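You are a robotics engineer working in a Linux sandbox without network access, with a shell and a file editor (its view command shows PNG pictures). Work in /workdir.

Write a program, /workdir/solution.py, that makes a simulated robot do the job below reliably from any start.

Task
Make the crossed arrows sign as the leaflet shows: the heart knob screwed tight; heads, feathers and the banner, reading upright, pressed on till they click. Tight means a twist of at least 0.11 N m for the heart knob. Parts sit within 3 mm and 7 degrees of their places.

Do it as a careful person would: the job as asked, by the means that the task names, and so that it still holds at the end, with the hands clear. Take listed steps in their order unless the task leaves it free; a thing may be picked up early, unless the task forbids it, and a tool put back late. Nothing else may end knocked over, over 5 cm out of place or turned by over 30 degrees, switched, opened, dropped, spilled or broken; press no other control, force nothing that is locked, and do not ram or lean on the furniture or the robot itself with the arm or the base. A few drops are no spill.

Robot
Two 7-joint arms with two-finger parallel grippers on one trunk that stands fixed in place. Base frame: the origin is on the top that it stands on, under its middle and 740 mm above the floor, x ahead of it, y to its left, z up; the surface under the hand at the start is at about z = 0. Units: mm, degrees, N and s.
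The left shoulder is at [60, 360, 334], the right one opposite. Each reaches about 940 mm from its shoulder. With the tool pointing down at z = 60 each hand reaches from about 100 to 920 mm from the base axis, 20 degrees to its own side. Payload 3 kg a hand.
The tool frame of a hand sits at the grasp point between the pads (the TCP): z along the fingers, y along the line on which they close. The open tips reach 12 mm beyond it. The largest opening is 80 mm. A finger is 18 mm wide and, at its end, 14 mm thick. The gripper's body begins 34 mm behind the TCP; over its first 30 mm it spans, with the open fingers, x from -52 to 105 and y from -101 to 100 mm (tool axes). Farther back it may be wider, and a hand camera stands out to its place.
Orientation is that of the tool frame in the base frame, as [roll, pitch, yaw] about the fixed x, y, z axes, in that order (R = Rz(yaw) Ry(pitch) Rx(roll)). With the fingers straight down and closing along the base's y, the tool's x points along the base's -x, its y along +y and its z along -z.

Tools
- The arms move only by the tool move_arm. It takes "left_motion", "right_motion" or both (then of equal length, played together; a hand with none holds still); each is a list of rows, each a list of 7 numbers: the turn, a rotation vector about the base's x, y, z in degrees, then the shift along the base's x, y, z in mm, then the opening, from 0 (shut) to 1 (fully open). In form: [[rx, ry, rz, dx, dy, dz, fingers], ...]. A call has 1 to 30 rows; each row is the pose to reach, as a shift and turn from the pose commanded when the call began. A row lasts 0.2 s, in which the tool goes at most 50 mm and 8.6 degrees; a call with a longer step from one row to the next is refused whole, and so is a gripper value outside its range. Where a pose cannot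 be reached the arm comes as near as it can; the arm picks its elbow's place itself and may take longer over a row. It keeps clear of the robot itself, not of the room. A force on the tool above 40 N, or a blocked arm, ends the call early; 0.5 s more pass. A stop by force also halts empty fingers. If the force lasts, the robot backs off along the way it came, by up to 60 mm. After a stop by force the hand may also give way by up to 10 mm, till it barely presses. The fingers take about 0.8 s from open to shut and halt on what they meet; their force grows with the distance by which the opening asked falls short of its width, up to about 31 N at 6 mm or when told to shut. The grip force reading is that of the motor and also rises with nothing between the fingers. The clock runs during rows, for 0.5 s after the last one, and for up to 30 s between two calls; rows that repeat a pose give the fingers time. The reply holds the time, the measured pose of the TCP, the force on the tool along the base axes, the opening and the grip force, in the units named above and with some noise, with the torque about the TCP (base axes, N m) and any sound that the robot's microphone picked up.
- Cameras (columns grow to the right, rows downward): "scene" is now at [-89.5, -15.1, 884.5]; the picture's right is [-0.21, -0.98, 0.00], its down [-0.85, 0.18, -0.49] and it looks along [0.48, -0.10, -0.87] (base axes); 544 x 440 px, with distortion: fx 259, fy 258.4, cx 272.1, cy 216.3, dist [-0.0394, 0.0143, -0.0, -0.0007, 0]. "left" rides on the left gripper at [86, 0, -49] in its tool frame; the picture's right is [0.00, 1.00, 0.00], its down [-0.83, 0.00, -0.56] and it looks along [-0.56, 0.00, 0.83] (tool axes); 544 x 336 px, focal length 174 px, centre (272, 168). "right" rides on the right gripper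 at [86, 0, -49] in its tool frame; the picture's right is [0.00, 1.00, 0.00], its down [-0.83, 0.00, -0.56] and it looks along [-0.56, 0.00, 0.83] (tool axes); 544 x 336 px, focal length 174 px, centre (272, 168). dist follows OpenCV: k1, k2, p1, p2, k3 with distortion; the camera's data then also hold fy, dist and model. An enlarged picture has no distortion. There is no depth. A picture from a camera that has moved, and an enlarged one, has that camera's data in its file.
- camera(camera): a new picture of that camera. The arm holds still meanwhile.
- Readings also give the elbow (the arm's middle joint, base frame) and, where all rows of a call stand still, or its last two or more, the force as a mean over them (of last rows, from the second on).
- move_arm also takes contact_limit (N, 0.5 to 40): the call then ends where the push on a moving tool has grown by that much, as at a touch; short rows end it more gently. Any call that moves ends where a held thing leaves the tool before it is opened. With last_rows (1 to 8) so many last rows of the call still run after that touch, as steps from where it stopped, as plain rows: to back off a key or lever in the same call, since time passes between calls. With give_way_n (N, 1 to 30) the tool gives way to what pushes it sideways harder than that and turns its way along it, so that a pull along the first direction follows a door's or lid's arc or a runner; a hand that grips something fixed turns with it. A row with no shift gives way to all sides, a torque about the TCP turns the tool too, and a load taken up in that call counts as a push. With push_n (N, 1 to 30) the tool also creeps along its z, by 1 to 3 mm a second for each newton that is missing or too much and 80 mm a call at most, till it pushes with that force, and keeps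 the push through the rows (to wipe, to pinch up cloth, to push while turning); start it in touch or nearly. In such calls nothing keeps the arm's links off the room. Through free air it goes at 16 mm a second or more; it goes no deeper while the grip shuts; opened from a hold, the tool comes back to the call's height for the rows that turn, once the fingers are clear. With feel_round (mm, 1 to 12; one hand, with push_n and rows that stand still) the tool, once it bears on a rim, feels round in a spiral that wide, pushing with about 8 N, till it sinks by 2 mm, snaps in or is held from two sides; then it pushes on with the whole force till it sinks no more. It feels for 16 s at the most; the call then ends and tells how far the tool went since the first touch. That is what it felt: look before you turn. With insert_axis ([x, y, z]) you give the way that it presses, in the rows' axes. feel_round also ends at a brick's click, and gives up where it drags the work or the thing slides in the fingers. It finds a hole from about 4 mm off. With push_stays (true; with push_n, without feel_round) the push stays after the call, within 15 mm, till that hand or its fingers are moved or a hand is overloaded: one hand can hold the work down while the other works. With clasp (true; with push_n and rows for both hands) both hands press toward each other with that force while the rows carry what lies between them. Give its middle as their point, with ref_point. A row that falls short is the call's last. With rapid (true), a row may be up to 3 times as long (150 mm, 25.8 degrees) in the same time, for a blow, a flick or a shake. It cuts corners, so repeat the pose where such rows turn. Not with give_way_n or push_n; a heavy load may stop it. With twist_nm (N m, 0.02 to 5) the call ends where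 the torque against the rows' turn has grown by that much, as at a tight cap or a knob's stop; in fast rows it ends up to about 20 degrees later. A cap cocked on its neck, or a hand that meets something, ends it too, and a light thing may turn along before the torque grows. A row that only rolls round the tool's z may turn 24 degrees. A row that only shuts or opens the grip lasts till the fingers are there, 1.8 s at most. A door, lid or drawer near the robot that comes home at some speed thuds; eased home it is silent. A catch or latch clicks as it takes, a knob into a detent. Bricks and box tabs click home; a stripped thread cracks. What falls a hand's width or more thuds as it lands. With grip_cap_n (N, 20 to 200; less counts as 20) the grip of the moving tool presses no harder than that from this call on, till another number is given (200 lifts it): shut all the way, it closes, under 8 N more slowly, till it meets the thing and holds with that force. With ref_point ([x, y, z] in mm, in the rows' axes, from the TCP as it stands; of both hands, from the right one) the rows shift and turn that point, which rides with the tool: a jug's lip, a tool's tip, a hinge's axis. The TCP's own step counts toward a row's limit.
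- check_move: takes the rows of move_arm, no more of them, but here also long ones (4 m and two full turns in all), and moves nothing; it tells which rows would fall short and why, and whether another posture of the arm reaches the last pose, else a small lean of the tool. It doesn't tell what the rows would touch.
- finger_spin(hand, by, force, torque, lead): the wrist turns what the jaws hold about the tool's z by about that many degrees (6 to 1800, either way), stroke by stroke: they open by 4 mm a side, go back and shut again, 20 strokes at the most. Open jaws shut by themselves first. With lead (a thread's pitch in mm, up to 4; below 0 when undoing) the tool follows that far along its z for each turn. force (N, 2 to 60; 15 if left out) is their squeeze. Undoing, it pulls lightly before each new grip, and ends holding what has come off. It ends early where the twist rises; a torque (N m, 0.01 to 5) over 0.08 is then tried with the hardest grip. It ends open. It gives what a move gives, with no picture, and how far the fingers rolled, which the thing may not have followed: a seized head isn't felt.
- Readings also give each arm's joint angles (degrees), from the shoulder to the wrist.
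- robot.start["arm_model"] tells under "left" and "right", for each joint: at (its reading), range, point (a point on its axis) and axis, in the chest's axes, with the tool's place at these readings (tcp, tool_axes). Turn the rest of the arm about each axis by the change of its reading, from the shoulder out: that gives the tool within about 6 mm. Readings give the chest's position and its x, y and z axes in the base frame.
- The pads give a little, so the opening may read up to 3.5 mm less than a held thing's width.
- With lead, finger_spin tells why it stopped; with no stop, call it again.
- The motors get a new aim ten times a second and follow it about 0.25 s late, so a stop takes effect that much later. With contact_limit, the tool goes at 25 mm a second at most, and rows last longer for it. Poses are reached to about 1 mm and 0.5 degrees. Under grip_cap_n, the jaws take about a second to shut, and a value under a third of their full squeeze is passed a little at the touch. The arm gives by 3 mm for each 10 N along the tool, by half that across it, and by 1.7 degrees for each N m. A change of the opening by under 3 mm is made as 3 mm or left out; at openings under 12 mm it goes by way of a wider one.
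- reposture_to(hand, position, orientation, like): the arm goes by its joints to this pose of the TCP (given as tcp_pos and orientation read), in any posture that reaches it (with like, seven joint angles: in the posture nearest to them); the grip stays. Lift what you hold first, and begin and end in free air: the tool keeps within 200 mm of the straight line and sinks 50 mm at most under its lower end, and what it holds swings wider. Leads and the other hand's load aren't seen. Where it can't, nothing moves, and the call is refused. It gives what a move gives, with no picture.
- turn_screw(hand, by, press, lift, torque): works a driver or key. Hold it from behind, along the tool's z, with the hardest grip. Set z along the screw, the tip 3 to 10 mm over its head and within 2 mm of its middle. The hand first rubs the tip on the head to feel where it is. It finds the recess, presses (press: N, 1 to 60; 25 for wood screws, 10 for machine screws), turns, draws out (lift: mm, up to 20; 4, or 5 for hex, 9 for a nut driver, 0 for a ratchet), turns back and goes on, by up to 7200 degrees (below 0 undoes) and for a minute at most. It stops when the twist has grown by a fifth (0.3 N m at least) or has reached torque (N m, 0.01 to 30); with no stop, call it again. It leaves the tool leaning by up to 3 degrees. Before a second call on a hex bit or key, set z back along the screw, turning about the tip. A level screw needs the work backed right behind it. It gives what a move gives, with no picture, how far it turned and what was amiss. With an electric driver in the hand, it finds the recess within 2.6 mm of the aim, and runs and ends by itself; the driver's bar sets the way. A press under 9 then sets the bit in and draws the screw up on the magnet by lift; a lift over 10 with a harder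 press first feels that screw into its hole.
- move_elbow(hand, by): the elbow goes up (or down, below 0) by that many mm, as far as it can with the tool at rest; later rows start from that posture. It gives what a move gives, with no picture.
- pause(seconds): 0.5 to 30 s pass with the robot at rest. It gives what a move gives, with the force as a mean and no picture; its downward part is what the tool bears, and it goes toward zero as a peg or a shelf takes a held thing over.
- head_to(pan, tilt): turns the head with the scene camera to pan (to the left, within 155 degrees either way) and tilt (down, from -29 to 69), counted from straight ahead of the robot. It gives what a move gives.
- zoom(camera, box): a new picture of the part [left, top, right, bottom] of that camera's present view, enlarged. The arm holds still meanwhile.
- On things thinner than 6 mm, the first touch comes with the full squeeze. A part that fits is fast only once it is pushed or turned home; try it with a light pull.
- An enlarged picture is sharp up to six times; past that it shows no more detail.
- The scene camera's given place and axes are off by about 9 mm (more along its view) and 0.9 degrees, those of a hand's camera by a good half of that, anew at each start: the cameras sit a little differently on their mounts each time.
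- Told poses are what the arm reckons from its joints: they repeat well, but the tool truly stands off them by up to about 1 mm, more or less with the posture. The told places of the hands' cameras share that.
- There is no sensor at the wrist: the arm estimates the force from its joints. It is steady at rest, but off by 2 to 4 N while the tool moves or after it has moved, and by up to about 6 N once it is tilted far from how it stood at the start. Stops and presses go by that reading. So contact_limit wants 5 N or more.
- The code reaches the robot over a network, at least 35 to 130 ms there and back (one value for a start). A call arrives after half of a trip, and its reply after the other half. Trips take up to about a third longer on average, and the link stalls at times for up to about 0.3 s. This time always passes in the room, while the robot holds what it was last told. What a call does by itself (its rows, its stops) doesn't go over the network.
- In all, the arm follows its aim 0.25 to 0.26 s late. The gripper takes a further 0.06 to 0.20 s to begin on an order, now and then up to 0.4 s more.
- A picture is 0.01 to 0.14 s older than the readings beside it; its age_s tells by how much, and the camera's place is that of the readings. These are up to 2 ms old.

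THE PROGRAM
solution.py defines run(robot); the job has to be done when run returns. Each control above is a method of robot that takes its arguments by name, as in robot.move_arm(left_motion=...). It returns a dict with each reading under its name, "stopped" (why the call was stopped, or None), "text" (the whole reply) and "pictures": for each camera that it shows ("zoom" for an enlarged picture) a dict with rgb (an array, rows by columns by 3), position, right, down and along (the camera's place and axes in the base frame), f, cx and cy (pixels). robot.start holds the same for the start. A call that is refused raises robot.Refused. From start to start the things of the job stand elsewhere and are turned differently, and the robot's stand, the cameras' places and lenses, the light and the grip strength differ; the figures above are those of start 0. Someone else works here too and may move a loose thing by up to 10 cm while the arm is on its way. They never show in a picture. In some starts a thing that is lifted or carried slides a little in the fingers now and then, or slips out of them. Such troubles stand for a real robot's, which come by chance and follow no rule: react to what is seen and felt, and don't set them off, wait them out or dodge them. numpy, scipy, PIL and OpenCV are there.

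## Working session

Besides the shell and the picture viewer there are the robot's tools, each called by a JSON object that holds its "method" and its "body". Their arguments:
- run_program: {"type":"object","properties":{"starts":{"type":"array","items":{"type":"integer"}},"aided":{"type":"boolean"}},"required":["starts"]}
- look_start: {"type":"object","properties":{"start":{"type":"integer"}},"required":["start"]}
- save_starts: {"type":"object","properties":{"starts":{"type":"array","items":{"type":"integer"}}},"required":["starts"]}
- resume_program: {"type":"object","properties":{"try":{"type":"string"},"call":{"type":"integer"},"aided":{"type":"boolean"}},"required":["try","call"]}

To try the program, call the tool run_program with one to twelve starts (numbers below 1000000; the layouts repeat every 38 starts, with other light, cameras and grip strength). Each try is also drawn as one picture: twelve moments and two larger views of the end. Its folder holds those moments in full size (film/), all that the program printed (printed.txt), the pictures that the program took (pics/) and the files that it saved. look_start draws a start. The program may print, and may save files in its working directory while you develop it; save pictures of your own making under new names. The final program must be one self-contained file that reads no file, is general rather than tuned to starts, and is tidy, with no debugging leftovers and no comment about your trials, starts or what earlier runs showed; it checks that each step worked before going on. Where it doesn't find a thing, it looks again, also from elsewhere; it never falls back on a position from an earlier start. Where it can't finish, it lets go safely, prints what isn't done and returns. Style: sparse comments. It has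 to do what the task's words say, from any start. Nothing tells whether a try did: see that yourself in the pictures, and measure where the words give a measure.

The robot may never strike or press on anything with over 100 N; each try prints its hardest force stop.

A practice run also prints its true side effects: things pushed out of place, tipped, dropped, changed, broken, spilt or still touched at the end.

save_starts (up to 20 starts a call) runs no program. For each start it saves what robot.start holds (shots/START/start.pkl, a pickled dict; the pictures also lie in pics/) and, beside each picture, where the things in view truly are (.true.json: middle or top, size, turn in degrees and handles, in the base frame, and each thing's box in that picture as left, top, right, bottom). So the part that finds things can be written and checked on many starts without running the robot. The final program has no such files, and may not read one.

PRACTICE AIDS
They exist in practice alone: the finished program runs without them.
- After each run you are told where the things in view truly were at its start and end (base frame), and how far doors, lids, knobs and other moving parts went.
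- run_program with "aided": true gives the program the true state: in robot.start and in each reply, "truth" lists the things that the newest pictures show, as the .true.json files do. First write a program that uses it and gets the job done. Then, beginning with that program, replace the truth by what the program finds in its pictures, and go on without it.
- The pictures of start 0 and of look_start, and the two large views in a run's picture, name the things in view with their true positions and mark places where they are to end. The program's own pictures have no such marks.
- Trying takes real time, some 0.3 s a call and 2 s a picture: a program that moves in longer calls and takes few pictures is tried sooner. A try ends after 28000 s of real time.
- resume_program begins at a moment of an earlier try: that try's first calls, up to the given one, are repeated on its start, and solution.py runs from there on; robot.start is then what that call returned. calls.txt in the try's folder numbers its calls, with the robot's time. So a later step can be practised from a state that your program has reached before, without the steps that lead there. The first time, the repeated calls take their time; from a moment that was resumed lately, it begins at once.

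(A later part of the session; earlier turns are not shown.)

View /workdir/dev/v.png

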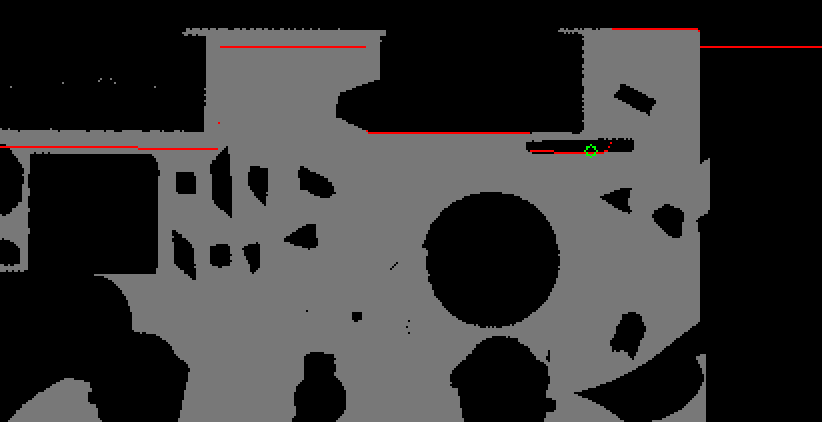

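```bash
cd /workdir; wc -l dev/src/*.py; cat dev/src/h_job.py
```

```text
  105 dev/src/a_geom.py
  115 dev/src/b_shapes.py
  147 dev/src/c_fit.py
  126 dev/src/d_find.py
  171 dev/src/e_arm.py
  333 dev/src/f_drive.py
  278 dev/src/g_look.py
  691 dev/src/h_job.py
 1966 total


# ---------------------------------------------------------------- the job

CARRY, HOVER, LOOK, ON_STUD, HOME = 66.0, 47.0, 90.0, 34.5, 32.0
TIGHT = 0.31  # N m: well over the 0.11 asked, as the reading is noisy
UNDERSIDE = [(x, y, -35) for x in (-20, 20) for y in range(-100, 101, 25)] + [(x, y, -49) for x in (-52, 80, 95, 111) for y in (-14, 14)]


def fingertips(grip, near, far):
    """Points under the fingers, between these distances from the part's sides, in the part's frame."""
    side = lattice((-9, grip.width / 2 + near), (9, grip.width / 2 + far), 3).reshape(-1, 3)
    return apply(flat(grip.pose), np.vstack([side, -side]))


def covers(shape, margin, points):
    within = (points[..., :2] > shape.low - margin) & (points[..., :2] < shape.high + margin)
    return within.all(-1) & (norm(points[..., :2], axis=-1) < shape.radius + margin)


def footprint(shape, margin):
    points = lattice(shape.low - margin + 1, shape.high + margin, 6)
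    return points[covers(shape, margin, points)]


class Job(Bench):
    def __init__(self, robot):
        super().__init__(robot)
        self.knob = next(part for part in self.parts if part.shape is KNOB)
        self.held, self.turned = None, 0.0

    # Planning.

    def seating(self, part, grip_pose, goal):
        """The hand's poses from above a part's seat down to it; for the knob, on into its first quarter turn."""
        T = goal @ grip_pose
        turns = (-30, -60, -90) if part.shape is KNOB else ()
        return [raised(T, CARRY - goal[2, 3]), T, *[about(T, goal[:3, 3], angle) for angle in turns]]

    def seat_costs(self, part, goal):
        return {(arm, i): arm.ease(*self.seating(part, grip.pose, goal)) + self.sign.doubts[part, arm, i]
                for arm in self.arms for i, grip in enumerate(part.grips) if grip.mounts}

    def cramped(self, T):
        """Whether a tilted hand hangs low over something."""
        low = apply(T, UNDERSIDE)
        over_sign = norm(low[:, :2] - self.sign.pose[:2, 3], axis=1) < 135
        return ((low[:, 2] < 28) & ~self.room.bare(low) | (low[:, 2] < 45) & over_sign).any()

    def fitted(self, part, pose, grip):
        """The grip, set higher where the part lies on other things so that the fingertips clear them; None if they can't."""
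        if not pose[2, 3]:
            return grip
        tips = apply(levelled(pose), fingertips(grip, 2, 20))
        floor = [apply(pose, (*grip.pose[:2, 3], 0))[2]]
        for other in (self.sign, *self.parts):
            if other is not part and other.pose is not None:
                tops = other.shape.height_at(apply(inv(other.pose), tips))
                floor.extend(tops[tops > 0] + other.pose[2, 3])
        lift = max(0, max(floor) + 2 + tip_depth(0) - grip.pose[2, 3] - floor[0])
        if grip.tilt or lift > (5 if part.shape.height < 12 else 9):
            return None
        return grip._replace(pose=raised(grip.pose, lift + floor[0] - pose[2, 3]), mounts=False)

    def grasps(self, part, pose, extra, count=6):
        """The few easiest ways to take a part from this pose; extra gives what each costs afterwards."""
        candidates, options = [], []
        for (arm, i), cost in extra.items():
            grip = self.fitted(part, pose, part.grips[i])
            if grip is None or cost == np.inf or self.cramped(T := levelled(pose) @ grip.pose):
                continue
            if pose is part.pose:
                cost += part.doubts[arm, i] + min(1.0, max(apart(arm.pose, arm.above(T, LOOK))) / 100)
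                cost += 0 if pose[2, 3] else 6 * (1 - self.room.bare(apply(pose, fingertips(grip, 8, 20))).mean())
            candidates.append((cost + arm.handicap + abs(grip.tilt) / 15 + norm(grip.pose[:2, 3]) / 40 + 0.5 * (not grip.mounts), arm, i, T))
        for cost, arm, i, T in sorted(candidates, key=first):
            if len(options) == count and cost > options[-1][0]:
                break
            cost += arm.ease(T, *arm.ascent(T, LOOK))
            options = sorted(options + [(cost, arm, i)] * bool(cost < np.inf), key=first)[:count]
        return options

    def any_grasps(self, part, pose, count):
        return self.grasps(part, pose, {(arm, i): 0.0 for arm in self.arms for i in range(len(part.grips))}, count)

    def haul(self, part, pose, arm, i, spot=None):
        """The posture from which to take a part, and whether it can then be kept level as far as the spot or its seat."""
        grip = self.fitted(part, pose, part.grips[i])
        T = levelled(pose) @ grip.pose
        lift = [T, *arm.ascent(T, CARRY - pose[2, 3])]
        last = self.seating(part, grip.pose, part.goal()) if spot is None else [raised(spot @ grip.pose, CARRY), spot @ grip.pose]
        arm.chain.load(part.shape, inv(grip.pose))
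        level = arm.course(lift, last)[1]
        run = level or arm.thread(lift)[1]
        arm.chain.load()
        return run[len(lift) - 1] if run else None, bool(level)

    def spots(self, part, arm, grip, start, seats=None):
        """Bare places near start to lay a part down; with seats, only those from which it can be mounted with ease."""
        points, misses = np.vstack([footprint(part.shape, 22), fingertips(grip, 15, 27)]), 0
        places = lattice((120, -760), (480, 340), 40).reshape(-1, 3)
        poses = [(norm(place[:2] - start[:2, 3]) + abs(turn), frame(*place, heading(start) + turn))
                 for place in places if self.room.bare(place) for turn in (0, 45, -45, 90, -90)]
        for _, pose in sorted(poses, key=first):
            T = pose @ grip.pose
            if not self.room.bare(apply(pose, points)).all() or self.cramped(T) or arm.ease(raised(T, CARRY), T) > 4:
                continue
            onward = [way for cost, *way in self.grasps(part, pose, seats) if cost < min(seats.values()) + 4.5] if seats else []
            if not seats or onward and (misses > 25 or any(self.haul(part, pose, *way)[1] for way in onward[:2])):
                yield pose
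            else:
                misses += 1 if onward else 0

    def plan(self, part, seats):
        """Which arm and grip take the part, in which posture, and where it is laid down first if it can't go straight on."""
        ways = [(np.inf, None)]

        def consider(cost, arm, i, spot):
            like, level = self.haul(part, part.pose, arm, i, spot)
            if like is not None:
                ways.append((cost + 12 * (not level), (arm, i, like, spot)))
                ways.sort(key=first)

        for cost, arm, i in [] if part.pose[2, 3] else self.grasps(part, part.pose, seats):
            if cost < ways[0][0]:
                consider(cost, arm, i, None)
        detour = min(seats.values()) + 6 + 4 * part.relays
        for cost, arm, i in self.any_grasps(part, part.pose, 4) if detour < ways[0][0] else []:
            if cost + detour < ways[0][0]:
                for spot in itertools.islice(self.spots(part, arm, part.grips[i], part.pose, seats), 5):
                    consider(cost + detour, arm, i, spot)
                    if ways[0][0] <= cost + detour:
                        break
        return ways[0][1]

    def easing(self, part):
        """By how much to turn the sign so that a part's seat is easy to reach; mostly not at all."""
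        waiting = [other for other in self.parts if not other.placed and other is not part]

        def cost(other, angle):
            return min(self.seat_costs(other, about(other.goal(), self.sign.pose[:2, 3], angle)).values())

        def total(angle):
            bother = (0.7 + abs(angle) / 300 + self.sign.doubts[part]) * bool(angle)
            return cost(part, angle) + bother + 0.25 * sum(min(cost(other, angle), 2) for other in waiting)

        return 0 if cost(part, 0) < 1.4 else min(range(-180, 181, 30), key=lambda angle: (total(angle), abs(angle)))

    def nudges(self, part):
        """Short pushes with the shut fingertips that bring a part to where it can be gripped, the best first."""
        tips = np.array(list(itertools.product((-9, 9), (-14, 0, 14), (12, 6, 0, -6))))
        options = []
        for length, bearing in itertools.product((30, 60, 100), range(0, 360, 30)):
            if options and not bearing:
                break
            along = frame(*part.pose[:2, 3], 0, bearing)
            shifts = [along @ frame(length * share) @ inv(along) for share in (0.33, 0.67, 1)]
            swept = np.vstack([apply(shift @ part.pose, footprint(part.shape, 6)) for shift in shifts])
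            if self.crowded(part, swept).mean() > 0.02:
                continue
            body, ways = apply(inv(along) @ part.pose, part.shape.surface(2)), []
            for arm, yaw, tilt in itertools.product(self.arms, range(0, 360, 45), (0, -20, 20, 45)):
                hand = tool(0, 0, 2.5 + tip_depth(tilt), yaw, tilt)
                low = apply(hand, tips)
                low = low[low[:, 2] < part.shape.height + 3]
                start = along @ frame(body[np.abs(body[:, 1]) < np.abs(low[:, 1]).max() + 3, 0].min() - low[:, 0].max() - 4)
                way = [start @ hand, *[shift @ start @ hand for shift in shifts]]
                if not self.crowded(part, apply(start, low)).any() and not any(map(self.cramped, way)):
                    cost = arm.ease(*arm.ascent(way[0], LOOK)[::-1], *way) + arm.handicap + abs(tilt) / 15
                    ways.append((cost + part.doubts[arm, bearing] + length / 30, arm, bearing, way))
            cost, *way = min(ways, key=first, default=(np.inf,))
            if cost < min([option[0] for option in options], default=np.inf):
                options += [(cost + after, *way) for after, _, _ in self.any_grasps(part, shifts[-1] @ part.pose, 1)]
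        return sorted(options, key=first)

    def crowded(self, part, points):
        """Which of the points have something other than this part on them."""
        return ~self.room.bare(points) & ~covers(part.shape, 12, apply(inv(part.pose), points))

    # Handling.

    def approach(self, arm, T, *onward):
        """Takes the hand to where it looks down on the pose T, in a posture that suits T and the poses after it."""
        run = arm.thread([*arm.ascent(T, LOOK)[::-1], T, *onward])[1]
        self.use(arm).travel(arm.above(T, LOOK), run and run[0])

    def nudge(self, part):
        """Pushes a part over the table to where the hand can take it."""
        for _, arm, bearing, way in self.nudges(part)[:1]:
            if not arm.calibrated:
                return self.calibrate(arm)
            part.doubts[arm, bearing] += 3
            before = part.pose
            self.approach(arm, *way)
            if not self.observe(arm, part):
                return self.search(part)
            if max(apart(before, part.pose)) > 3:
                return None
            arm.grip(0)
            arm.go(*arm.ascent(way[0], LOOK)[1::-1])
            if arm.lower(way[0], 1.5) < 2:
                part.seen_closely = False
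                arm.glide(*way[1:], speed=4, contact_limit=8)
                part.pose = frame(*(arm.pose - way[0])[:2, 3]) @ part.pose
                print('   slid', part.name, xyz(part.pose), arm.force)  # DEBUG
                arm.go(between(arm.aim, way[0], 4 / max(4, apart(arm.aim, way[0])[0])), speed=4)
            arm.rise(LOOK + 14)
            return self.observe(arm, part)
        raise Trouble(f'the {part.name} is out of reach')

    def take(self, arm, part, i):
        grip = self.fitted(part, part.pose, part.grips[i])
        part.doubts[arm, i] += 3
        if grip is None:
            raise Trouble(f'the fingers have no room beside the {part.name}')
        arm.grip(grip.width + 10)
        arm.go(*arm.ascent(levelled(part.pose) @ grip.pose, LOOK)[1::-1])
        view = arm.picture(apply(part.pose, part.shape.corners * 1.2))
        if not self.refine(part, [view]) or part.shape is BANNER and lettering(part.pose, view) < 0:
            part.seen_closely = False
            raise Trouble(f'the {part.name} no longer lies as it did')
        T = levelled(part.pose) @ grip.pose
        arm.go(raised(T, 24))
        if arm.lower(T, 1.5) > 2:
            raise Trouble(f'something is in the way beside the {part.name}')
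        self.clasp(arm, part, grip)
        print('   grip', part.name, arm.side, i, arm.width, xyz(inv(T) @ arm.pose), arm.force, arm.joints.round())  # DEBUG
        if not part.pose[2, 3]:
            self.room.table[self.room.cells(*apply(part.pose, lattice(part.shape.low, part.shape.high, 2)).T[:2])] = True
        arm.chain.load(part.shape, self.in_hand)
        arm.go(*arm.ascent(T, CARRY - part.pose[2, 3]), speed=12)
        part.doubts.clear()

    def clasp(self, arm, part, grip):
        arm.grip(0)
        self.held, self.in_hand = (arm, part, grip), inv(grip.pose)
        self.check_grip()

    def check_grip(self):
        arm, part, grip = self.held
        if abs(arm.width + 1 - grip.width) > (3.5 if grip.mounts else 8):
            raise Trouble(f'the {part.name} is not held as it should be')

    def weigh_up(self, views):
        """Measures how the held part lies in the hand."""
        arm, part, grip = self.held
        self.check_grip()
        for spread, reach in (((2, 1, 1, 0.7, 2, 1), 3.0), ((8, 2, 4, 3, 10, 3), 8.0)):
            T, score = fit(part.shape, arm.pose @ self.in_hand, views, spread, self.cover(part), reach)
            print('      held', xyz(grip.pose @ inv(arm.pose) @ T), round(score, 2))  # DEBUG
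            mm, degrees = apart(T @ grip.pose, arm.pose)
            if score > 0.55 and mm < 12 and degrees < 12:
                self.in_hand = inv(arm.pose) @ T
                return
        raise Trouble(f'the {part.name} has slid too far in the fingers')

    def let_go(self, clearance=10):
        """Opens the hand where it is and lifts it clear."""
        arm, part, grip = self.held
        part.pose, part.seen_closely, self.held = arm.pose @ self.in_hand, False, None
        if not part.placed:
            part.pose = flat(part.pose)
        arm.chain.load()
        arm.unload()
        arm.grip(max(arm.width, grip.width) + clearance)
        arm.go(raised(arm.aim, 22), speed=6)
        arm.rise(arm.pose[2, 3] + LOOK - 22)

    def lay(self, spots):
        """Lays the held part on the first of these spots that it can get to and that is still bare."""
        arm, part, grip = self.held
        for spot in spots:
            T = spot @ inv(self.in_hand)
            if arm.ease(raised(T, CARRY), T) == np.inf:
                continue
            arm.carry(raised(T, CARRY), T)
            before = self.room.table.copy()
            view = arm.picture()
            points = apply(spot, footprint(part.shape, 5))
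            hidden = view.hidden(points, [(part.shape, raised(arm.pose @ self.in_hand, dz)) for dz in (-4, 0, 4)])
< truncated lines 291-391 >
...         arm, local = key[0], hands[key]
            if not arm.calibrated:
                return self.calibrate(arm)
            part.doubts[key] += 2
            self.approach(arm, part.pose @ local)
            if not self.refine(self.sign, [arm.picture()]):
                return self.search(self.sign)
            self.confirm(arm, part)
            T, clicks = flat(part.pose, self.height(part)) @ local, arm.clicks
            arm.grip(0)
            arm.go(raised(T, 18))
            arm.lower(raised(T, -0.5))
            arm.push(10 if part.shape in SHAFTS else 32, 3)
            proud = arm.pose[2, 3] - T[2, 3]
            print('    press', proud, arm.force)  # DEBUG
            part.done = part.shape not in SHAFTS and (arm.clicks > clicks or proud < 0.3)
            arm.unload()
            arm.go(raised(T, 15), speed=15)
            arm.rise(T[2, 3] + LOOK)
            self.confirm(arm, part)
        if not part.done:
            part.placed = part.shape not in SHAFTS or sum(part.doubts.values()) < 3
            raise Trouble(f'the {part.name} is not pressed home')

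    def knob_height(self, arm, knob):
        """Measures how the knob stands on the stud."""
        centred = frame(*self.sign.pose[:2, 3], ON_STUD)
        views = [arm.picture(apply(centred, KNOB.corners * 1.5))]
        T, score = fit(KNOB, self.match(knob, centred, views, 0.2)[0], views, (2, 2, 4, 0.3, 0.3, 4), self.cover(knob), 3)
        print('    on stud', xyz(inv(self.sign.pose) @ T), round(score, 2))  # DEBUG
        if score < 0.7 or not knob.in_place(T):
            knob.placed = knob.seen_closely = knob.done
            raise Trouble('the knob is not on the stud')
        knob.pose = flat(T, HOME if knob.done else ON_STUD)
        return T[2, 3]

    def seize(self, knob, angle):
        """Grips the knob on its stud, ready to turn it by this angle. False if something else had to be done first."""
        def way(grip):
            turns = np.linspace(0, angle, int(abs(angle) / 31) + 2)
            return [about(knob.pose @ grip.pose, knob.pose[:2, 3], turn) for turn in turns]

        costs = {(arm, i): arm.thread([raised(way(grip)[0], 25), *way(grip)], None, 14)[0] + arm.handicap + knob.doubts[arm, i]
                 for arm in self.arms for i, grip in enumerate(knob.grips) if grip.mounts}
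        arm, i = min(costs, key=costs.get)
        if costs[arm, i] == np.inf:
            raise Trouble('the knob is out of reach')
        if not arm.calibrated:
            return self.calibrate(arm)
        knob.doubts[arm, i] += 2.5
        grip, before = knob.grips[i], knob.pose
        self.approach(arm, *way(grip))
        if not self.refine(self.sign, [arm.picture()]):
            return self.search(self.sign)
        self.knob_height(arm, knob)
        if apart(before, knob.pose)[1] > 20:
            return False
        arm.grip(70)
        arm.go(raised(knob.pose @ grip.pose, 30))
        if arm.lower(knob.pose @ grip.pose, 1.5) > 2:
            raise Trouble('something is in the way beside the knob')
        self.clasp(arm, knob, grip)
        knob.doubts.clear()
        return True

    def turn_sign(self, angle):
        """Turns the whole sign on the table by its tight knob."""
        sign, knob = self.sign, self.knob
        if not self.seize(knob, angle):
            return
        arm, start, twist = self.held[0], heading(sign.pose), heading(inv(sign.pose) @ knob.pose)
        before, sign.seen_closely = arm.pose, False
        try:
            arm.follow([about(arm.aim, knob.pose[:2, 3], turn) for turn in np.linspace(0, angle, int(abs(angle) / 31) + 2)[1:]], 8)
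        finally:
            self.put(sign, flat(arm.pose @ inv(before) @ sign.pose))
            self.turned = wrap(self.turned + heading(sign.pose) - start)
        self.let_go(20)
        sign.seen_closely = self.refine(sign, [arm.picture()], (3, 3, 0.3, 0.1, 0.1, 5), 6.0)
        self.knob_height(arm, knob)
        print('   turned', angle, round(self.turned), sign.seen_closely, 'knob %.1f -> %.1f' % (twist, heading(inv(sign.pose) @ knob.pose)))  # DEBUG
        knob.done = not sign.seen_closely or wrap(heading(inv(sign.pose) @ knob.pose) - twist) < 4

    def screw(self, knob):
        """Turns the held knob home, stroke by stroke, bearing down so that the sign stays put."""
        arm, push, twists = self.held[0], 10, [0.0]

        def rising():
            twists.append(arm.moment[2])
            last = twists[-2:] - np.median(twists)
            return last[-1] > 0.26 or last.mean() > 0.17 or arm.pose[2, 3] < 52

        for _ in range(40):
            poses = self.stroke(arm, knob, arm.aim, arm.joints)
            if not poses:
                self.regrip(arm, knob)
                continue
            try:
                stopped = arm.follow([arm.aim, *poses], 8, rising, push)
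                print('    turn', len(poses), np.round(np.array(twists[-len(poses) - 1:]) * 100), arm.force, arm.joints.round())  # DEBUG
                if stopped and self.resists(arm, np.median(twists)):
                    break
            except Trouble:
                pass
            push = min(20, push + 4 * (self.track(arm, knob) > 5))
        else:
            raise Trouble('the knob does not get tight')
        self.sign.seen_closely = False
        self.put(self.sign, frame(*(arm.pose @ self.in_hand)[:2, 3], 0, heading(self.sign.pose)))
        self.let_go(20)
        if self.knob_height(arm, knob) > HOME + 1.5:
            raise Trouble('the knob is not yet down')
        knob.pose, knob.done = at_height(knob.pose, HOME), True

    def stroke(self, arm, knob, T, start):
        """The poses through which the hand can turn the knob from T. They lie close where the heart stands upright."""
        T, turned = tool(*T[:3, 3], heading(T) + 180), heading(inv(self.sign.pose) @ knob.pose)
        angles = sorted((turned - mark) % 360 for mark in (-1, 4, *range(45, 360, 45)))
        poses = [T] + [about(T, knob.pose[:2, 3], -angle) for angle in angles if 3 < angle < 290]
        return next((poses[1:n] for n in range(len(poses), 1, -1) if arm.thread(poses[:n], start, 8)[0] < np.inf), [])

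    def resists(self, arm, idle):
        """Turns the held knob on by a few degrees, till it is plain whether it takes a firm twist."""
        twists, axis = [], (arm.pose @ self.in_hand)[:2, 3]

        def firm():
            return len(twists) > 2 and np.mean(twists[-3:]) > TIGHT

        def plain():
            twists.append(arm.moment[2] - idle)
            return firm() or len(twists) > 1 and np.mean(twists) < 0.13

        arm.follow([about(arm.aim, axis, -angle) for angle in (2, 4, 6, 9, 12, 15)], 8, plain, 15)
        print('    twist', np.round(np.array(twists) * 100), arm.force, arm.width)  # DEBUG
        return firm()

    def track(self, arm, knob):
        """Finds the sign under the held knob; returns how far it has turned along."""
        self.check_grip()
        held, view = arm.pose @ self.in_hand, arm.picture()
        held, before = frame(*held[:2, 3], ON_STUD, heading(held)), frame(*held[:2, 3], 0, heading(self.sign.pose))
        shafts = [(part.shape, part.colour, part.seat) for part in self.parts if part.shape in SHAFTS]
        self.put(self.sign, sign_turn(before, [view], shafts, (-100, 12)))
        knob.pose = held
        if not self.refine(self.sign, [view], reach=6.0) or arm.pose[2, 3] < 52:
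            self.sign.seen_closely = False
            raise Trouble('the sign is not under the knob as it should be')
        knob.pose = held
        print('    track', xyz(inv(self.sign.pose) @ held)[[0, 1, 5]], 'along %.1f' % heading(inv(self.sign.pose) @ before))  # DEBUG
        return heading(inv(self.sign.pose) @ before)

    def regrip(self, arm, knob):
        """Lets go of the knob, turns the hand back and grips it again."""
        arm.unload()
        knob.pose, self.held = at_height(knob.pose, ON_STUD), None
        arm.chain.load()
        arm.grip(78)
        options = []
        for grip in (grip for grip in knob.grips if grip.mounts):
            T = knob.pose @ grip.pose
            back = (heading(T) - heading(arm.pose) + 45) % 360 - 45
            shares = np.linspace(0, 1, int(abs(back) / 70) + 2)[1:]
            way = [between(arm.pose, about(T, T[:2, 3], -back), share) for share in shares]
            way = [about(W, W[:2, 3], back * share) for W, share in zip(way, shares)]
            cost, run = arm.thread(way, arm.joints, 13)
            if run:
                options.append((len(self.stroke(arm, knob, T, run[-1])), -cost, grip, way))
        length, _, grip, way = max(options, key=lambda option: option[:2], default=(0, 0, None, None))
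        if not length:
            raise Trouble('the knob cannot be turned from here')
        if arm.follow(way, 13):
            raise Trouble('the hand met something beside the knob')
        seen, score = fit(KNOB, knob.pose, [arm.picture(apply(knob.pose, KNOB.corners * 1.4))], (2, 2, 3, 0.1, 0.1, 5), reach=4)
        print('      knob', xyz(inv(knob.pose) @ seen), round(score, 2))  # DEBUG
        if score < 0.6:
            raise Trouble('the knob is not where it was left')
        if norm((seen - knob.pose)[:2, 3]) > 2.5 or abs(heading(inv(knob.pose) @ seen)) > 4:
            knob.pose = frame(*seen[:2, 3], ON_STUD, heading(seen))
            arm.go(knob.pose @ grip.pose, speed=8)
        self.clasp(arm, knob, grip)

    # The whole.

    def advance(self, part):
        """Does the next thing that the part needs."""
        if not self.sign.seen_closely:
            vantages = [] if self.sign.pose is None else self.vantages(self.sign.pose[:2, 3], 190)
            if vantages and not vantages[0][0].calibrated:
                return self.calibrate(vantages[0][0])
            return self.search(self.sign)
        if part.pose is None:
            return self.search(part)
        if part.placed:
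            return self.seize(part, -90) and self.screw(part) if part is self.knob else self.press(part)
        angle = self.knob.done and not part.pose[2, 3] and self.easing(part)
        if angle:
            self.sign.doubts[part] += 0.5
            return self.turn_sign(angle)
        seats = self.seat_costs(part, part.goal())
        way = self.plan(part, seats)
        if way is None:
            if not part.seen_closely:
                return self.search(part)
            if min(seats.values()) == np.inf:
                raise Trouble(f'the seat of the {part.name} is out of reach')
            return self.nudge(part)
        arm, i, like, spot = way
        if not arm.calibrated:
            return self.calibrate(arm)
        T, before, known = arm.above(levelled(part.pose) @ part.grips[i].pose, LOOK), part.pose, part.seen_closely
        if not known or max(apart(arm.pose, T)) > 30 or np.abs(arm.joints - like).max() > 50:
            part.doubts[arm, i] += 4
            self.use(arm).travel(T, like)
            part.doubts[arm, i] -= 4
            if not self.observe(arm, part):
                return self.search(part)
            if not known or part.placed or max(apart(before, part.pose)) > 8:
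                return
        self.take(arm, part, i)
        if spot is None:
            self.sign.doubts[part, arm, i] += 2.5
            self.attach()
        else:
            part.relays += 1
            self.lay(itertools.chain([spot], itertools.islice(self.spots(part, arm, part.grips[i], spot, seats), 3)))

    def recover(self):
        """Frees the hands after a step went wrong: what is held is laid down on bare table."""
        if self.held:
            arm, part, grip = self.held
            if arm.width > 5 and arm.pose[2, 3] > grip.pose[2, 3] + 5 and not part.placed:
                try:
                    arm.rise(CARRY + grip.pose[2, 3], 8)
                    self.lay(itertools.islice(self.spots(part, arm, grip, arm.pose @ self.in_hand), 12))
                except (Trouble, self.robot.Refused):
                    if self.held and arm.width > 5:
                        arm.lower(at_height(arm.pose, grip.pose[2, 3]))
        if self.held:
            self.let_go()
        for arm in self.arms:
            if arm.pose[2, 3] < LOOK:
                arm.unload()
                arm.rise(LOOK + 14, 10)

    def attempt(self, step, *arguments):
        """Runs a step. False if it went wrong."""
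        try:
            step(*arguments)
        except Exception as trouble:
            print(f'Setback: {trouble}.')
            print('      at', self.robot.n, [f'{f.name}:{f.lineno}' for f in _tb.extract_tb(trouble.__traceback__)][1:])  # DEBUG
            return False
        return True

    def complete(self, part):
        """Works on a part till it is on; gives up after several setbacks."""
        setbacks = 0
        part.done or print('==', part.name, 'call', self.robot.n)  # DEBUG
        for _ in range(60):
            if part.done or setbacks > 11:
                break
            if not self.attempt(self.advance, part):
                setbacks += 1
                self.attempt(self.recover)
        return part.done

    def turn_back(self):
        if not self.sign.seen_closely:
            self.search(self.sign)
        self.turn_sign(-self.turned)

    def review(self):
        """Looks the sign over from up to three sides; what is not seen in its place counts as not done."""
        unseen = [part for part in self.parts if part.done and part.shape not in SHAFTS]
        for arm in self.tour(self.sign):
            if self.observe(arm, self.sign):
                unseen = [part for part in unseen if not self.sits(arm, part)]
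            if not unseen:
                break
        for part in unseen:
            part.done = False

    def sits(self, arm, part):
        view = arm.picture(apply(part.pose, part.shape.corners * 1.3))
        T, score = fit(part.shape, part.pose, [view], (1.5, 1.5, 1, 0.5, 1, 2), self.cover(part), 4)
        print('   review', part.name, xyz(inv(part.goal()) @ T), round(score, 2))  # DEBUG
        return score > 0.55 and part.in_place(T)

    def work(self):
        self.attempt(self.survey, [self.sign, *self.parts])
        for _ in range(2):
            if not all(self.complete(part) or part.placed for part in self.parts):
                break
            for _ in range(4):
                if abs(self.turned) > 10 and not self.attempt(self.turn_back):
                    self.attempt(self.recover)
            if self.attempt(self.review) and all(part.done for part in self.parts):
                break

    def withdraw(self):
        self.attempt(self.recover)
        for arm in sorted(self.arms, key=lambda arm: np.allclose(arm.joints, arm.parked, atol=1)):
            self.attempt(arm.park)


def run(robot):
    job = Job(robot)
    job.work()
    job.withdraw()
    undone = [part.name for part in job.parts if not part.done]
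    print(f'Not done: {", ".join(undone)}.' if undone else 'The sign is finished.')
```

```bash
cd /workdir; cat dev/src/a_geom.py; cat dev/mk.sh; cat dev/x8.py; cat dev/ed.py
```

```text
"""Assembles the crossed arrows sign. Units: mm, degrees, N. Poses are 4x4 matrices in the base frame."""
import itertools
from collections import Counter, namedtuple

import cv2
import numpy as np
from numpy.linalg import inv, norm
from scipy import ndimage, optimize
from scipy.spatial.transform import Rotation


class Trouble(Exception):
    """A step did not work out."""


Grip = namedtuple('Grip', 'pose width tilt mounts')


# ---------------------------------------------------------------- poses

def frame(x=0.0, y=0.0, z=0.0, yaw=0.0, pitch=0.0, roll=0.0):
    T = np.eye(4)
    T[:3, :3] = Rotation.from_euler('xyz', [roll, pitch, yaw], degrees=True).as_matrix()
    T[:3, 3] = x, y, z
    return T


def tool(x=0.0, y=0.0, z=0.0, yaw=0.0, tilt=0.0):
    """Fingers down, the camera looking toward yaw; a positive tilt turns the camera downward."""
    return frame(x, y, z, yaw, tilt) @ np.diag([-1.0, 1.0, -1.0, 1.0])


def twist(d):
    T = np.eye(4)
    T[:3, :3] = Rotation.from_rotvec(d[3:], degrees=True).as_matrix()
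    T[:3, 3] = d[:3]
    return T


def untwist(T):
    return np.r_[T[:3, 3], Rotation.from_matrix(T[:3, :3]).as_rotvec(degrees=True)]


def apply(T, points):
    return np.asarray(points, float) @ T[:3, :3].T + T[:3, 3]


def raised(T, dz):
    return frame(z=dz) @ T


def at_height(T, z):
    return raised(T, z - T[2, 3])


def about(T, axis, angle):
    return frame(*axis[:2], yaw=angle) @ frame(*-axis[:2]) @ T


def heading(T):
    return np.degrees(np.arctan2(T[1, 0], T[0, 0]))


def flat(T, z=0.0):
    return frame(*T[:2, 3], z, heading(T))


def levelled(T):
    return flat(T, T[2, 3])


def lean(T):
    return np.degrees(np.arccos(np.clip(T[2, 2], -1, 1)))


def wrap(angle):
    return (angle + 180) % 360 - 180


def apart(A, B):
    d = untwist(inv(A) @ B)
    return norm(d[:3]), norm(d[3:])


def first(option):
    return option[0]


def unit(v):
    return v / np.maximum(norm(v, axis=-1, keepdims=True), 1e-9)


def arc(x, y, r, a0=0, a1=360, n=16):
    a = np.radians(np.linspace(a0, a1, n, endpoint=a1 - a0 < 360))
    return np.c_[x + r * np.cos(a), y + r * np.sin(a)]


def box(x0, x1, y0, y1):
    return np.array([(x0, y0), (x1, y0), (x1, y1), (x0, y1)], float)


def mirrored(half):
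    return np.array(list(half) + [(x, -y) for x, y in half[::-1] if y], float)


#!/bin/bash
# mk.sh tail.py : solution.py = src + debug hooks + tail
cd /workdir; cat dev/src/[a-z]_*.py dev/dbg.py "$1" > solution.py; python3 -m py_compile solution.py


import sys as _sys, io as _io
_run = run
def run(robot):
    robot=Spy(robot); out=_sys.stdout; buf=_io.StringIO(); _sys.stdout=buf; t0=_tm.process_time()
    try: _run(robot)
    except Exception: _tb.print_exc(limit=-4,file=buf)
    _sys.stdout=out; t=buf.getvalue(); open('trace.txt','w').write(t); print(t.splitlines()[-1][:100],'setbacks',t.count('Setback'),'calls',robot.n,'cpu %.0f'%(_tm.process_time()-t0))
    dump()
A='dev/src/a_geom.py'; B='dev/src/b_shapes.py'; C='dev/src/c_fit.py'; D='dev/src/d_find.py'; E='dev/src/e_arm.py'; F='dev/src/f_drive.py'; G='dev/src/g_look.py'; H='dev/src/h_job.py'
def sub(path, old, new):
    s=open(path).read()
    assert s.count(old)==1, (s.count(old), path, old[:70])
    open(path,'w').write(s.replace(old,new))
def cut(path, first, upto, new):
    s=open(path).read()
    assert s.count(first)==1, (s.count(first), first)
    a=s.index(first); b=len(s) if upto is None else s.index(upto,a+1)
    open(path,'w').write(s[:a]+new+s[b:])
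```

```bash
cd /workdir; sed -n 270,395p dev/src/h_job.py
```

```text
        """Lays the held part on the first of these spots that it can get to and that is still bare."""
        arm, part, grip = self.held
        for spot in spots:
            T = spot @ inv(self.in_hand)
            if arm.ease(raised(T, CARRY), T) == np.inf:
                continue
            arm.carry(raised(T, CARRY), T)
            before = self.room.table.copy()
            view = arm.picture()
            points = apply(spot, footprint(part.shape, 5))
            hidden = view.hidden(points, [(part.shape, raised(arm.pose @ self.in_hand, dz)) for dz in (-4, 0, 4)])
            bare = self.room.bare(points[~hidden])
            self.room.table |= before
            if (~bare).sum() > 0.15 * len(points):
                self.room.table[self.room.cells(*points[~hidden][~bare].T[:2])] = False
                continue
            arm.go(raised(T, 30))
            arm.lower(raised(T, -0.3))
            return self.let_go()
        raise Trouble(f'there is no room to lay down the {part.name}')

    # Mounting.

    def line_up(self):
        """Brings the held part exactly over its seat, going by pictures that show both."""
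        arm, part, _ = self.held
        for _ in range(4):
            arm.carry(*self.seating(part, inv(self.in_hand), part.goal()))
            self.check_grip()
            if self.refine(self.sign, [arm.picture()], reach=6.0, load=[(part.shape, arm.pose @ self.in_hand)]):
                break
            arm.rise(210)
            if not self.observe(arm, self.sign):
                self.sign.seen_closely = False
                raise Trouble('the sign is no longer there')
        views = [arm.lens]
        for attempt in range(5):
            near = part.shape.corners[np.abs(part.shape.corners[:, 0]) < 50]
            wanted = np.vstack([apply(part.goal(), np.c_[box(-50, 50, -25, 25), np.zeros(4)]), apply(arm.pose @ self.in_hand, near)])
            views = [arm.picture()] * bool(attempt) + views[:not attempt]
            views.append(arm.picture(wanted))
            self.weigh_up(views)
            load = [(part.shape, arm.pose @ self.in_hand)]
            if not self.refine(self.sign, views, (2, 2, 0.5, 0.1, 0.1, 1), 3.0, load):
                raise Trouble(f'the seat of the {part.name} is not to be seen')
            if part.host.placed:
                self.refine(part.host, views, (0.7, 0.7, 0.3, 0.1, 0.1, 0.7), 1.5, load)
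            goal = flat(part.goal(), HOVER)
            T = goal @ inv(self.in_hand)
            print('    off', xyz(inv(goal) @ arm.pose @ self.in_hand))  # DEBUG
            if max(apart(arm.pose, T)) < 1.8:
                return at_height(goal, self.height(part)) @ inv(self.in_hand)
            arm.go(T, speed=8)
        raise Trouble(f'the {part.name} could not be lined up')

    def height(self, part):
        return part.seat[2, 3] + (self.height(part.host) if part.host.host else 0)

    def insert(self, arm, part, T, radius):
        """Lowers the held part onto its pegs, and tries round about where it lands on their tips. True once it is on."""
        limit, above = 6 if part.shape in (HEAD, FEATHER, BANNER) else 2.5, raised(T, HOVER - self.height(part))
        for x, y in [(0, 0), *arc(0, 0, radius, n=int(4.5 * radius) * (part.shape not in SHAFTS))]:
            arm.go(frame(x, y) @ above, speed=4)
            short = arm.lower(frame(x, y, -0.5) @ T)
            print('    short', round(short, 2), arm.force, xyz(inv(T) @ arm.pose), arm.joints[3])  # DEBUG
            if short < limit:
                return True
            arm.unload()
            arm.go(at_height(arm.aim, above[2, 3]), speed=4)
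        return False

    def attach(self):
        arm, part, _ = self.held
        clicks = arm.clicks
        for radius in (1.2, 2.1, 1.2):
            T = self.line_up()
            if self.insert(arm, part, T, radius):
                break
            arm.go(raised(T, CARRY - self.height(part)), speed=8)
        else:
            raise Trouble(f'the {part.name} does not go on')
        part.pose, part.placed = arm.pose @ self.in_hand, True
        if part.shape is KNOB:
            return self.screw(part)
        arm.push(8 if part.shape in SHAFTS else 30)
        print('    push', arm.force, xyz(inv(T) @ arm.pose))  # DEBUG
        part.done = arm.clicks > clicks and part.shape not in SHAFTS
        self.let_go()
        part.pose = part.goal()
        self.confirm(arm, part)

    def confirm(self, arm, part):
        """Checks by eye that the part sits in its place. A shaft is done once it lies flat there."""
        views = [arm.picture(), arm.picture(apply(part.pose, part.shape.corners * 1.3))]
        self.sign.seen_closely = self.refine(self.sign, views)
        there = self.refine(part, views, (1.5, 1.5, 1, 0.5, 1, 2)) and part.in_place(part.pose)
        if not there and not part.done:
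            part.pose, part.placed, part.seen_closely = flat(part.pose), False, False
            raise Trouble(f'the {part.name} does not sit right')
        if part.shape in SHAFTS:
            part.done = part.pose[2, 3] < self.height(part) + 2 and lean(part.pose) < 1.5
        if part.done:
            part.pose = flat(part.pose if there else part.goal(), self.height(part))

    def press(self, part):
        """Presses a part that stands in its place home with the shut fingertips."""
        hands = {(arm, yaw): tool(part.spot, 0, part.shape.slabs[0][2] + 12, yaw) for arm in self.arms for yaw in range(0, 360, 30)}
        costs = {key: key[0].ease(part.pose @ T, *key[0].ascent(part.pose @ T, LOOK)) + key[0].handicap + part.doubts[key]
                 for key, T in hands.items()}
        key = min(costs, key=costs.get)
        if costs[key] < np.inf:
            arm, local = key[0], hands[key]
            if not arm.calibrated:
                return self.calibrate(arm)
            part.doubts[key] += 2
            self.approach(arm, part.pose @ local)
            if not self.refine(self.sign, [arm.picture()]):
                return self.search(self.sign)
            self.confirm(arm, part)
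            T, clicks = flat(part.pose, self.height(part)) @ local, arm.clicks
            arm.grip(0)
            arm.go(raised(T, 18))
            arm.lower(raised(T, -0.5))
            arm.push(10 if part.shape in SHAFTS else 32, 3)
            proud = arm.pose[2, 3] - T[2, 3]
            print('    press', proud, arm.force)  # DEBUG
```

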